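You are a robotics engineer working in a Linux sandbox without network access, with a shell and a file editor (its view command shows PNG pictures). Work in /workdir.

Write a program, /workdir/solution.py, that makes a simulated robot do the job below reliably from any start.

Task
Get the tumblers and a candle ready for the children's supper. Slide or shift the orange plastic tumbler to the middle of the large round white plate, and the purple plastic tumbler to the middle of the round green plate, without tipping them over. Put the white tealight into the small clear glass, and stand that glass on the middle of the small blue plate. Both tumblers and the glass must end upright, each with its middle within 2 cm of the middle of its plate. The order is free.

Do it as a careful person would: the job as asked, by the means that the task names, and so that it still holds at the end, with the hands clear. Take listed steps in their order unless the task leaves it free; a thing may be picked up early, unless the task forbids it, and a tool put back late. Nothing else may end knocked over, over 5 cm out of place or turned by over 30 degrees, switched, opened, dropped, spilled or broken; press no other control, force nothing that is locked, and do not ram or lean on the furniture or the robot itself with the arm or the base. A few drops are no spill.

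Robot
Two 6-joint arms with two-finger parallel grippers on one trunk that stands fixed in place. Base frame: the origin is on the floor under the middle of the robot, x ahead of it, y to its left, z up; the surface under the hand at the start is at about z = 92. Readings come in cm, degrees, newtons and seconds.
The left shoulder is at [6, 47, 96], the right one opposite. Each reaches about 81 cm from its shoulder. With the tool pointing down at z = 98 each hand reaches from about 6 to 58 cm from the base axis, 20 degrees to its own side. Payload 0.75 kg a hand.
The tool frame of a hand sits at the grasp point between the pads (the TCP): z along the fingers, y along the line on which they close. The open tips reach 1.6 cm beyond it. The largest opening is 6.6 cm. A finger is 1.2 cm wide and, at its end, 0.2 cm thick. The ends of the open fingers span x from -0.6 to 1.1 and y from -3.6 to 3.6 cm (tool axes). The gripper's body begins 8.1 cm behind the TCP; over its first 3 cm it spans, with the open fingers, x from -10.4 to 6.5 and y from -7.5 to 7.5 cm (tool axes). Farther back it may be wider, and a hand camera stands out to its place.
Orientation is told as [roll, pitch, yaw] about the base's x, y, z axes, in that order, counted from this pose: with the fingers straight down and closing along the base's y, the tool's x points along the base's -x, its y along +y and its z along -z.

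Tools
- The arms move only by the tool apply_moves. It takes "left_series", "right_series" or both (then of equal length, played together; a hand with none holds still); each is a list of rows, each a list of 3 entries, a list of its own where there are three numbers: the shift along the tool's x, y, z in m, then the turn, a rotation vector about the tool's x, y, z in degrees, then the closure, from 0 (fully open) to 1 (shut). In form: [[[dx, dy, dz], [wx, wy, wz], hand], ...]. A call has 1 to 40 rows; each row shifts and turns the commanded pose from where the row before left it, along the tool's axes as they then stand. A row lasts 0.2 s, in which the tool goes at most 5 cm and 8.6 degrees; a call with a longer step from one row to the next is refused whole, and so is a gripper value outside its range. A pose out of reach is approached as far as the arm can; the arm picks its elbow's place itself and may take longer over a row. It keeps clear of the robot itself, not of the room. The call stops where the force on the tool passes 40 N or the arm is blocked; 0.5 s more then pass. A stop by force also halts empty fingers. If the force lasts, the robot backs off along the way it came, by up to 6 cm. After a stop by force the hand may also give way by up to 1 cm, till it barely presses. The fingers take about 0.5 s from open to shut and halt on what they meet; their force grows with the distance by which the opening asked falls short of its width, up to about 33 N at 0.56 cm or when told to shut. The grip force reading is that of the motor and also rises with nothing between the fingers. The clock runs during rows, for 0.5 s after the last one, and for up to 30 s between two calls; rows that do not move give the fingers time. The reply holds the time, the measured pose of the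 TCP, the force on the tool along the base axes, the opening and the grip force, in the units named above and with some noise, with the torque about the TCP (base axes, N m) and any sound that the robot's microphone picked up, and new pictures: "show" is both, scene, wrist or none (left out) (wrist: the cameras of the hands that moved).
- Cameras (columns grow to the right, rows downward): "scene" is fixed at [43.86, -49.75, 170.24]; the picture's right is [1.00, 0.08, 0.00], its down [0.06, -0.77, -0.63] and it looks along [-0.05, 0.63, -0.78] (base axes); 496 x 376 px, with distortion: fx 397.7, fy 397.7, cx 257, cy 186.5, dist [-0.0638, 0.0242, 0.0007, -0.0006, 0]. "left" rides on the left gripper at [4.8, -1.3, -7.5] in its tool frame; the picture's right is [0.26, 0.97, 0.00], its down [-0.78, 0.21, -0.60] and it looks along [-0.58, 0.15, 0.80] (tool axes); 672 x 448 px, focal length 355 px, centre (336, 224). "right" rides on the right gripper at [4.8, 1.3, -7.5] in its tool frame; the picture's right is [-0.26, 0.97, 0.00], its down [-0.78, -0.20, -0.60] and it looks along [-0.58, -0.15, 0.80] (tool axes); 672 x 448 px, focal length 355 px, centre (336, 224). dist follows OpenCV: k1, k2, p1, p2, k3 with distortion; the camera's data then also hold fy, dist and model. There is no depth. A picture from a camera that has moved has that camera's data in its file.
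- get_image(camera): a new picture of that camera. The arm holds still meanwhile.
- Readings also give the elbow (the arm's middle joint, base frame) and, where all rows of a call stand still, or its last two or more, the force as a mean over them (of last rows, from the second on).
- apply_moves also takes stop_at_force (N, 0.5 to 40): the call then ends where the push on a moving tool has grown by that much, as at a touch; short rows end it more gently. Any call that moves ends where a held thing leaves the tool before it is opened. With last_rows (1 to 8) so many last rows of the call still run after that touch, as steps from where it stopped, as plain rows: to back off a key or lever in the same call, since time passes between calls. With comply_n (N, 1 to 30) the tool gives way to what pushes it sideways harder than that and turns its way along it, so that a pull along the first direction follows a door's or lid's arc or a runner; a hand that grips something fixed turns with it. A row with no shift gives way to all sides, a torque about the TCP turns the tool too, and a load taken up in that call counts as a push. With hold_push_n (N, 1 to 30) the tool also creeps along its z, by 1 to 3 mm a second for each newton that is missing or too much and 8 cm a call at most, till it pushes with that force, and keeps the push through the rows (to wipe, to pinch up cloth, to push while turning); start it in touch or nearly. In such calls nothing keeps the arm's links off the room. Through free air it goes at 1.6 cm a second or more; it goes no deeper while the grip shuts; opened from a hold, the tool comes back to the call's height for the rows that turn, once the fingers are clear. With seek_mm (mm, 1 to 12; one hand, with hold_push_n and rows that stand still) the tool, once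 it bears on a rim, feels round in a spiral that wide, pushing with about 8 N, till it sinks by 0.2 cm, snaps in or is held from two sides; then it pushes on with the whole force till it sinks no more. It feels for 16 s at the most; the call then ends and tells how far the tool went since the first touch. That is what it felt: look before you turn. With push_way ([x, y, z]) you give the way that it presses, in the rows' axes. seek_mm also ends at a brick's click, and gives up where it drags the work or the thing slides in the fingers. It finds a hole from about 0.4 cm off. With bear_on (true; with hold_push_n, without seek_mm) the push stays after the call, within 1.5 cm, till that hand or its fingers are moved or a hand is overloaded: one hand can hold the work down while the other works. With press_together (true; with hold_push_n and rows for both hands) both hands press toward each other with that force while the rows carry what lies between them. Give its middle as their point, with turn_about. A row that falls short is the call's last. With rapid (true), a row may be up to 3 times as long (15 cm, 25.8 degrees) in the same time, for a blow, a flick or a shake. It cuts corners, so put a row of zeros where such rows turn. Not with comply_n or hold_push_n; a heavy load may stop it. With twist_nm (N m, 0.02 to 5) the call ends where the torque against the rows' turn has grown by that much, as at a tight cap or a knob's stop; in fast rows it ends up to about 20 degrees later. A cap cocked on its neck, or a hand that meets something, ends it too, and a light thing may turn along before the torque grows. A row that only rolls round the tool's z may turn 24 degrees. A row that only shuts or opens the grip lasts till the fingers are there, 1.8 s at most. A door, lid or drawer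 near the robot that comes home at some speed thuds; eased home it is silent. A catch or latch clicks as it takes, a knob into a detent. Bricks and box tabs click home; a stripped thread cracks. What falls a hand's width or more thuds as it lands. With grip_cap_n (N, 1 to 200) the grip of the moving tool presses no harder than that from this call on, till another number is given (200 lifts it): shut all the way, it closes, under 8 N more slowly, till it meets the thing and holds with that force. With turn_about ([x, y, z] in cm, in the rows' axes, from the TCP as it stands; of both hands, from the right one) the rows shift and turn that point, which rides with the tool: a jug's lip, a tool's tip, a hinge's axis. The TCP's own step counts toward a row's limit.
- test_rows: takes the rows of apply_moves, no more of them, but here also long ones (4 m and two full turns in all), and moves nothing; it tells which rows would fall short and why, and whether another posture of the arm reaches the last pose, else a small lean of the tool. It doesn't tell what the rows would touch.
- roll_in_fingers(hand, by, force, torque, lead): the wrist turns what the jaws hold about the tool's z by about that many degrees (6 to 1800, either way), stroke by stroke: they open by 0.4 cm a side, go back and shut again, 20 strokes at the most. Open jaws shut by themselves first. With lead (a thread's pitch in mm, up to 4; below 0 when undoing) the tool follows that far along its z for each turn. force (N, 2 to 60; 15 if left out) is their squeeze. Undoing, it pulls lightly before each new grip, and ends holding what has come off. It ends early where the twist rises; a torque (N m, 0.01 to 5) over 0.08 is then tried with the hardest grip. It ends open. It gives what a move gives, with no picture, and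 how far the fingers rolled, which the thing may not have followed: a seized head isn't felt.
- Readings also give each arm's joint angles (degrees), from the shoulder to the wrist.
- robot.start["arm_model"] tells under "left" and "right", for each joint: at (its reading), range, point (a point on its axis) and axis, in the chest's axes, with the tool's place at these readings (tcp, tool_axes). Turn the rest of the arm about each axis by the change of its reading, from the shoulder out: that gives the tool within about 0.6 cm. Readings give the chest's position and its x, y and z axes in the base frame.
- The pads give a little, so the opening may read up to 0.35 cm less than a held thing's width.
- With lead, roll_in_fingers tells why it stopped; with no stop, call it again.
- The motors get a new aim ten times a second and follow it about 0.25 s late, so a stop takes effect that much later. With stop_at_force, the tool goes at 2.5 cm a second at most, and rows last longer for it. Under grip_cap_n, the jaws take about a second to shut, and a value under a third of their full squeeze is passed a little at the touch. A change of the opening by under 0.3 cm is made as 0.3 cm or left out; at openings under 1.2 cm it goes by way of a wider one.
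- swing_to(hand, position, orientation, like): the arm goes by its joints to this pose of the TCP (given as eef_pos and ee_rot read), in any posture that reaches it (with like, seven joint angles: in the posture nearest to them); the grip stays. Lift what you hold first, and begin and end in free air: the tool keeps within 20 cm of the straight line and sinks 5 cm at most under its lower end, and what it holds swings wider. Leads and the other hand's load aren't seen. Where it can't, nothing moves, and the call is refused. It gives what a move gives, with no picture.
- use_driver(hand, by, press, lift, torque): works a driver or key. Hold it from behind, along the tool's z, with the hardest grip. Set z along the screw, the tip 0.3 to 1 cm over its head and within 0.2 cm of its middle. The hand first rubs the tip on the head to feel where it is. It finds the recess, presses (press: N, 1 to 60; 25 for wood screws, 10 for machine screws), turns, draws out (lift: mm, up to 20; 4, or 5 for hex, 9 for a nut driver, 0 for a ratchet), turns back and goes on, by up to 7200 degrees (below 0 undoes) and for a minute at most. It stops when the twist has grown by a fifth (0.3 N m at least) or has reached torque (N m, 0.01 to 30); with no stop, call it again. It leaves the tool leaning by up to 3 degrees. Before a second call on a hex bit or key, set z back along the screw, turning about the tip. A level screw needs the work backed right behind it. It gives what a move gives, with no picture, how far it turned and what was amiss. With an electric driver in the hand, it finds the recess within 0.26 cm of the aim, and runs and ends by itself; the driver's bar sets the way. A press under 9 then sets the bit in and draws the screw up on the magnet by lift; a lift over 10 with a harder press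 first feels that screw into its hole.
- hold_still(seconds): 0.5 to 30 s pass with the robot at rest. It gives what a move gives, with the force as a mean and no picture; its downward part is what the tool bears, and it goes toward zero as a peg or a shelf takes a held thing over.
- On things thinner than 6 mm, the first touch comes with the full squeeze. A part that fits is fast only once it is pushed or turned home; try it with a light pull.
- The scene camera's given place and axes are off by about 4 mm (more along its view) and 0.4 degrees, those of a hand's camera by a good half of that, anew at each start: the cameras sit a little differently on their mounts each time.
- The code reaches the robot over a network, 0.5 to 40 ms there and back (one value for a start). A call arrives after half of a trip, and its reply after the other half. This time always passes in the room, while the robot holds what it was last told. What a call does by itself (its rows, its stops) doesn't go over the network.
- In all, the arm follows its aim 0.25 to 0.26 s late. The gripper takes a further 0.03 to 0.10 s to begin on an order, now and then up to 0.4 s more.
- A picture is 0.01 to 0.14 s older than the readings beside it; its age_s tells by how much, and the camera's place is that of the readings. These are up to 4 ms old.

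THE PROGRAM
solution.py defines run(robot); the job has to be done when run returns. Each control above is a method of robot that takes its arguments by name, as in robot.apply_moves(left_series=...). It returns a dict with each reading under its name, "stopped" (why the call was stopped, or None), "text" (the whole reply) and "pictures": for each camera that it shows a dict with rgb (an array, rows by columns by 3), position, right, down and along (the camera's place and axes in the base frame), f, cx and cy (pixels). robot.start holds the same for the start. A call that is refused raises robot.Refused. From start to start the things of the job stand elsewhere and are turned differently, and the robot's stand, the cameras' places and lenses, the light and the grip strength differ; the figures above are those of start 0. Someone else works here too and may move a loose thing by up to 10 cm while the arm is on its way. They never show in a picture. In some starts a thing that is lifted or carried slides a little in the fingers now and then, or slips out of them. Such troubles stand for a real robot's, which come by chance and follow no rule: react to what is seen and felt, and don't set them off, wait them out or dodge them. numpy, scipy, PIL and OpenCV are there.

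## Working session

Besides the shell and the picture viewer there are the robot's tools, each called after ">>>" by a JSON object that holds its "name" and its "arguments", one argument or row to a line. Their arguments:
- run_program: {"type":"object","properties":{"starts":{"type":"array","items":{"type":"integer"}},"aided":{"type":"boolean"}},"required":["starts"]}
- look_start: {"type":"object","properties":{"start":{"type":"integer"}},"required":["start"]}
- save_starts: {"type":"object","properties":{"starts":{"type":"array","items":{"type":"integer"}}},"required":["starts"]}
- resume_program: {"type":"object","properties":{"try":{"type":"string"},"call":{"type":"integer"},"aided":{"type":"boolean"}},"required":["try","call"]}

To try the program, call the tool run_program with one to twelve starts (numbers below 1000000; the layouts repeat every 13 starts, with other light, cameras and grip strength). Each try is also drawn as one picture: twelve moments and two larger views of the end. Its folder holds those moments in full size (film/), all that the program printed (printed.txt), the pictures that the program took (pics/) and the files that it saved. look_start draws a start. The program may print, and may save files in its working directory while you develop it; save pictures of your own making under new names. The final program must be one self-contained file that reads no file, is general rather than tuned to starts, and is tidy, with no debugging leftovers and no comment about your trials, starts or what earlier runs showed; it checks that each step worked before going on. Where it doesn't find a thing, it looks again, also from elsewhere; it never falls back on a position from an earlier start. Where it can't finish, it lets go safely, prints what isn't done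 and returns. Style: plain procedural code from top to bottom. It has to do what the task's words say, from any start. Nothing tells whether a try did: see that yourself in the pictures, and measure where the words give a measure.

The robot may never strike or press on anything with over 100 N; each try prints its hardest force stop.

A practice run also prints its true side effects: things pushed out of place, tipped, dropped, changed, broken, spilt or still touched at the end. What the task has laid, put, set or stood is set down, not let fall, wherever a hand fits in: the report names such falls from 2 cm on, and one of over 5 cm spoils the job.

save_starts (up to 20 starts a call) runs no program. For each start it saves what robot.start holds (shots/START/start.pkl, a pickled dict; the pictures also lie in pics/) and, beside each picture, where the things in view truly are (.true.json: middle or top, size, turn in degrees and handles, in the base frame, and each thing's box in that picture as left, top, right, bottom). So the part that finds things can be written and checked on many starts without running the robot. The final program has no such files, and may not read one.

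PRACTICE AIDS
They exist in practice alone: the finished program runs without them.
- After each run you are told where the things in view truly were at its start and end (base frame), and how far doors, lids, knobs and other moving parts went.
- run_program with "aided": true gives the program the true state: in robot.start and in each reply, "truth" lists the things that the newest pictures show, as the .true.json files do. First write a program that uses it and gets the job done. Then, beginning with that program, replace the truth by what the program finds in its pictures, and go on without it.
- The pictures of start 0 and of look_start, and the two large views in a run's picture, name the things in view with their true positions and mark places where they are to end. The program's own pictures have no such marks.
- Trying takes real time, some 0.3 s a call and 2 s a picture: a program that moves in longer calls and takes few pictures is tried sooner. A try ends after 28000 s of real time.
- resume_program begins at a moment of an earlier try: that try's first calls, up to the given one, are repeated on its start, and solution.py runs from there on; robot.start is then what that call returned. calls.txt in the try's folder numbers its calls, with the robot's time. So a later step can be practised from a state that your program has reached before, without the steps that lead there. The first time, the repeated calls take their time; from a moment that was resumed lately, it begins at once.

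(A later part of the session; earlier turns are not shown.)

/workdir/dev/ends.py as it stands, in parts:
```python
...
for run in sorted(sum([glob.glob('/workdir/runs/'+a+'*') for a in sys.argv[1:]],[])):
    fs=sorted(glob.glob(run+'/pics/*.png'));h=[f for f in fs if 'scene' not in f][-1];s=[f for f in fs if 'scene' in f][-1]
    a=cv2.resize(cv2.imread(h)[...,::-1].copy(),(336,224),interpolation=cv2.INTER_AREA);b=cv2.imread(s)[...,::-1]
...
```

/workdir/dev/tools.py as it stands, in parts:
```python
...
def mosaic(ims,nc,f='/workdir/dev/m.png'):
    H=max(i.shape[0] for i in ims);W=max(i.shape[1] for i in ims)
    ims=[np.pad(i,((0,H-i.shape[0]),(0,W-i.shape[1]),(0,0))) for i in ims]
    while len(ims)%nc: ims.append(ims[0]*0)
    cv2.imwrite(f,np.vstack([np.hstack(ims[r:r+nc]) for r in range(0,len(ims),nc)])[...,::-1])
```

View /workdir/runs/024_start54/film.png

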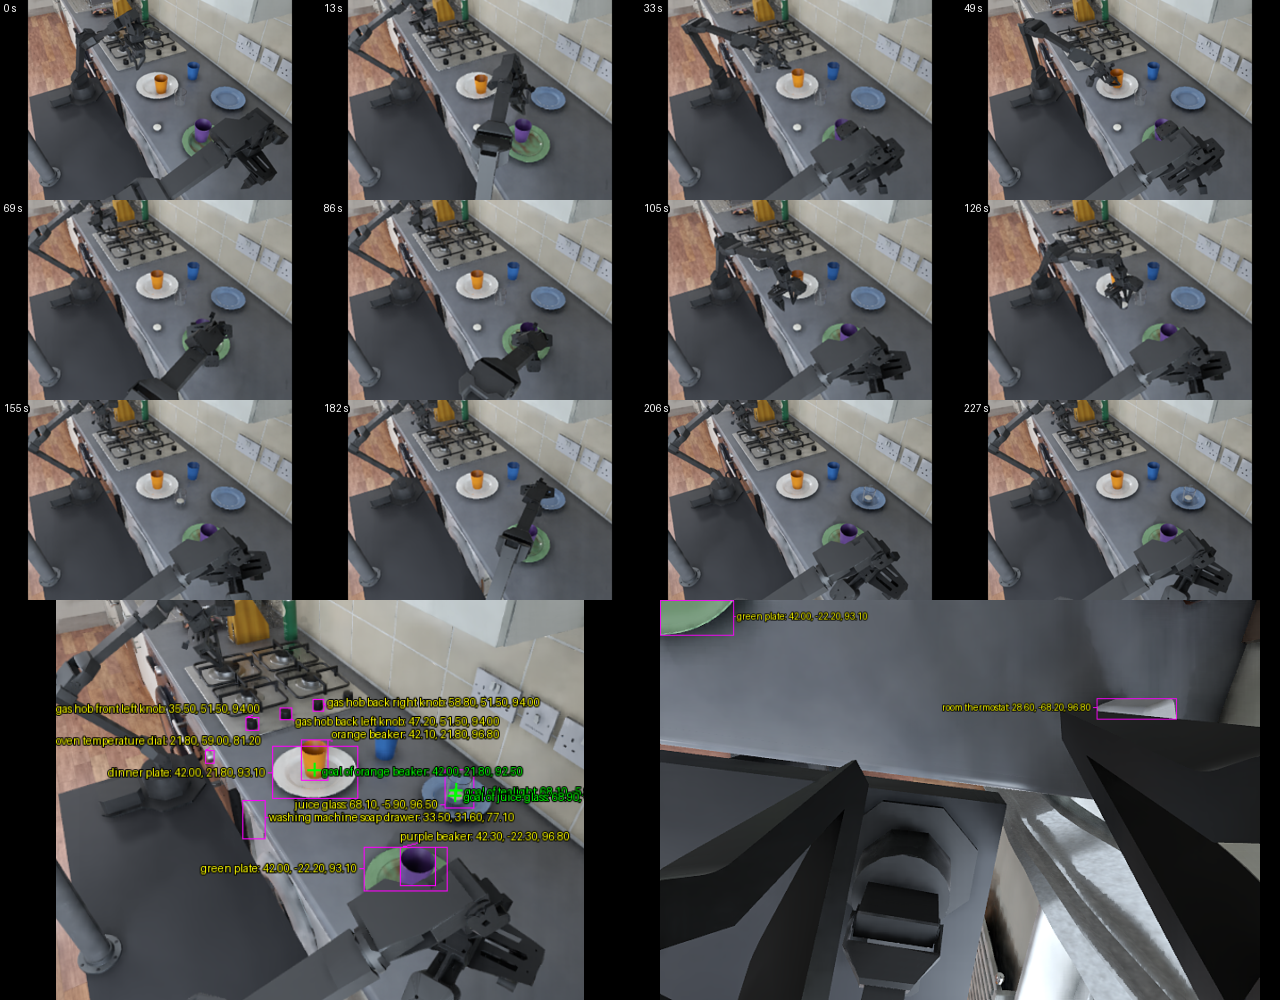

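```bash
cd /workdir/dev; cat > held.py <<'E'
import os
from tools import *
ims=[]
for run in sorted(glob.glob('/workdir/runs/02[34]*')):
    fs=[f for f in sorted(glob.glob(run+'/pics/*.png')) if 'scene' not in f]
    if run.endswith('54'): fs=fs[:-2]
    print(os.path.basename(run),[os.path.basename(f)[:5] for f in fs[-9:]])
    im=cv2.resize(cv2.imread(fs[-2])[...,::-1].copy(),(420,280),interpolation=cv2.INTER_AREA)
    cv2.putText(im,os.path.basename(run)+' '+os.path.basename(fs[-2])[:3],(5,270),0,.6,(0,255,255),2);ims.append(im)
mosaic(ims,4)
E
rm -f m.png; python held.py; cmp ../solution.py ../runs/024_start55/solution.py && echo same
```

```text
023_start43 ['075_l', '082_l', '086_l', '088_l', '090_l', '093_l', '095_l', '108_l', '114_l']
023_start44 ['101_l', '112_l', '116_l', '118_l', '120_l', '123_l', '127_l', '139_l', '145_l']
023_start45 ['084_l', '092_l', '102_l', '106_l', '108_l', '110_l', '113_l', '125_l', '131_l']
023_start46 ['058_r', '067_r', '075_r', '080_r', '082_r', '085_r', '087_r', '097_r', '103_r']
023_start47 ['088_r', '098_r', '103_r', '105_r', '107_r', '110_r', '115_r', '124_r', '129_r']
023_start48 ['069_r', '077_r', '086_r', '090_r', '092_r', '095_r', '097_r', '108_r', '114_r']
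024_start49 ['079_r', '088_r', '092_r', '094_r', '096_r', '099_r', '102_r', '114_r', '120_r']
024_start50 ['075_r', '082_r', '093_r', '097_r', '099_r', '101_r', '104_r', '114_r', '120_r']
024_start51 ['051_r', '059_r', '063_r', '065_r', '068_r', '070_r', '073_r', '086_r', '093_r']
024_start52 ['093_l', '101_l', '109_l', '115_l', '117_l', '119_l', '122_l', '133_l', '141_l']
024_start53 ['066_r', '078_r', '085_r', '089_r', '091_r', '094_r', '096_r', '113_r', '120_r']
024_start54 ['076_l', '086_l', '097_l', '101_r', '103_r', '106_r', '108_r', '120_r', '130_r']
024_start55 ['081_r', '090_r', '098_r', '102_r', '104_r', '106_r', '109_r', '119_r', '131_r']
same
```

View /workdir/dev/m.png

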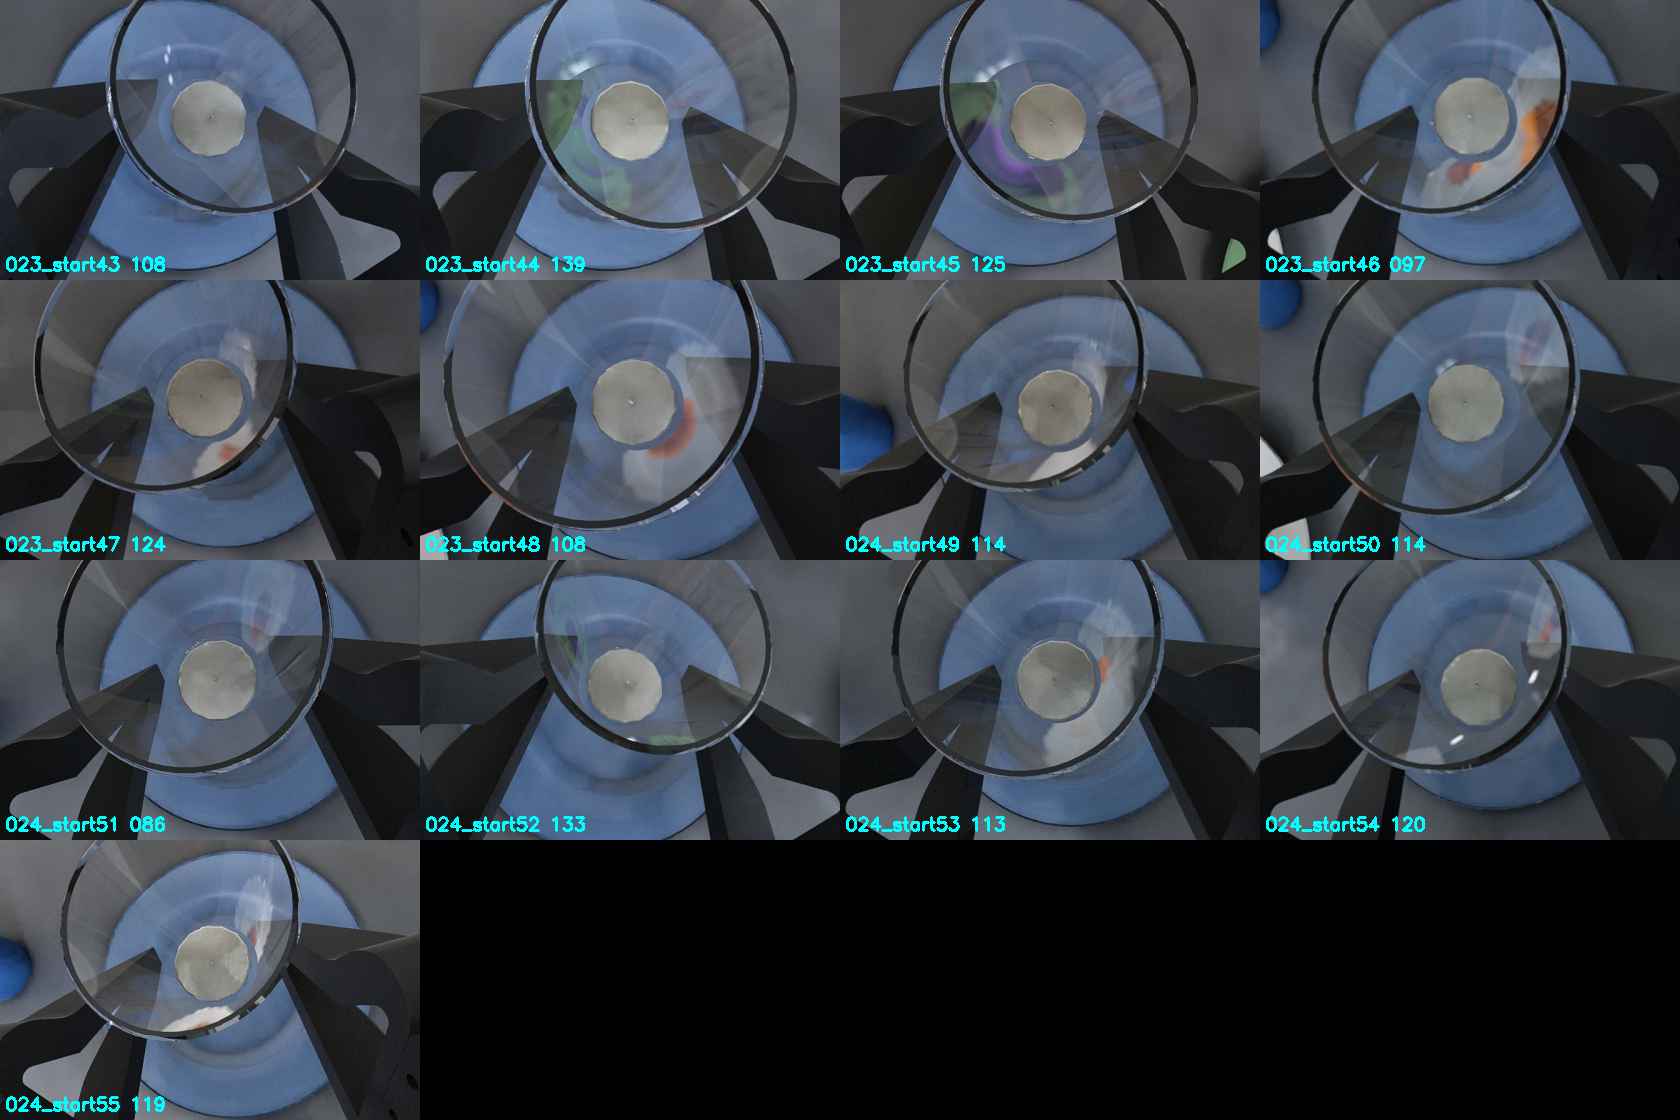

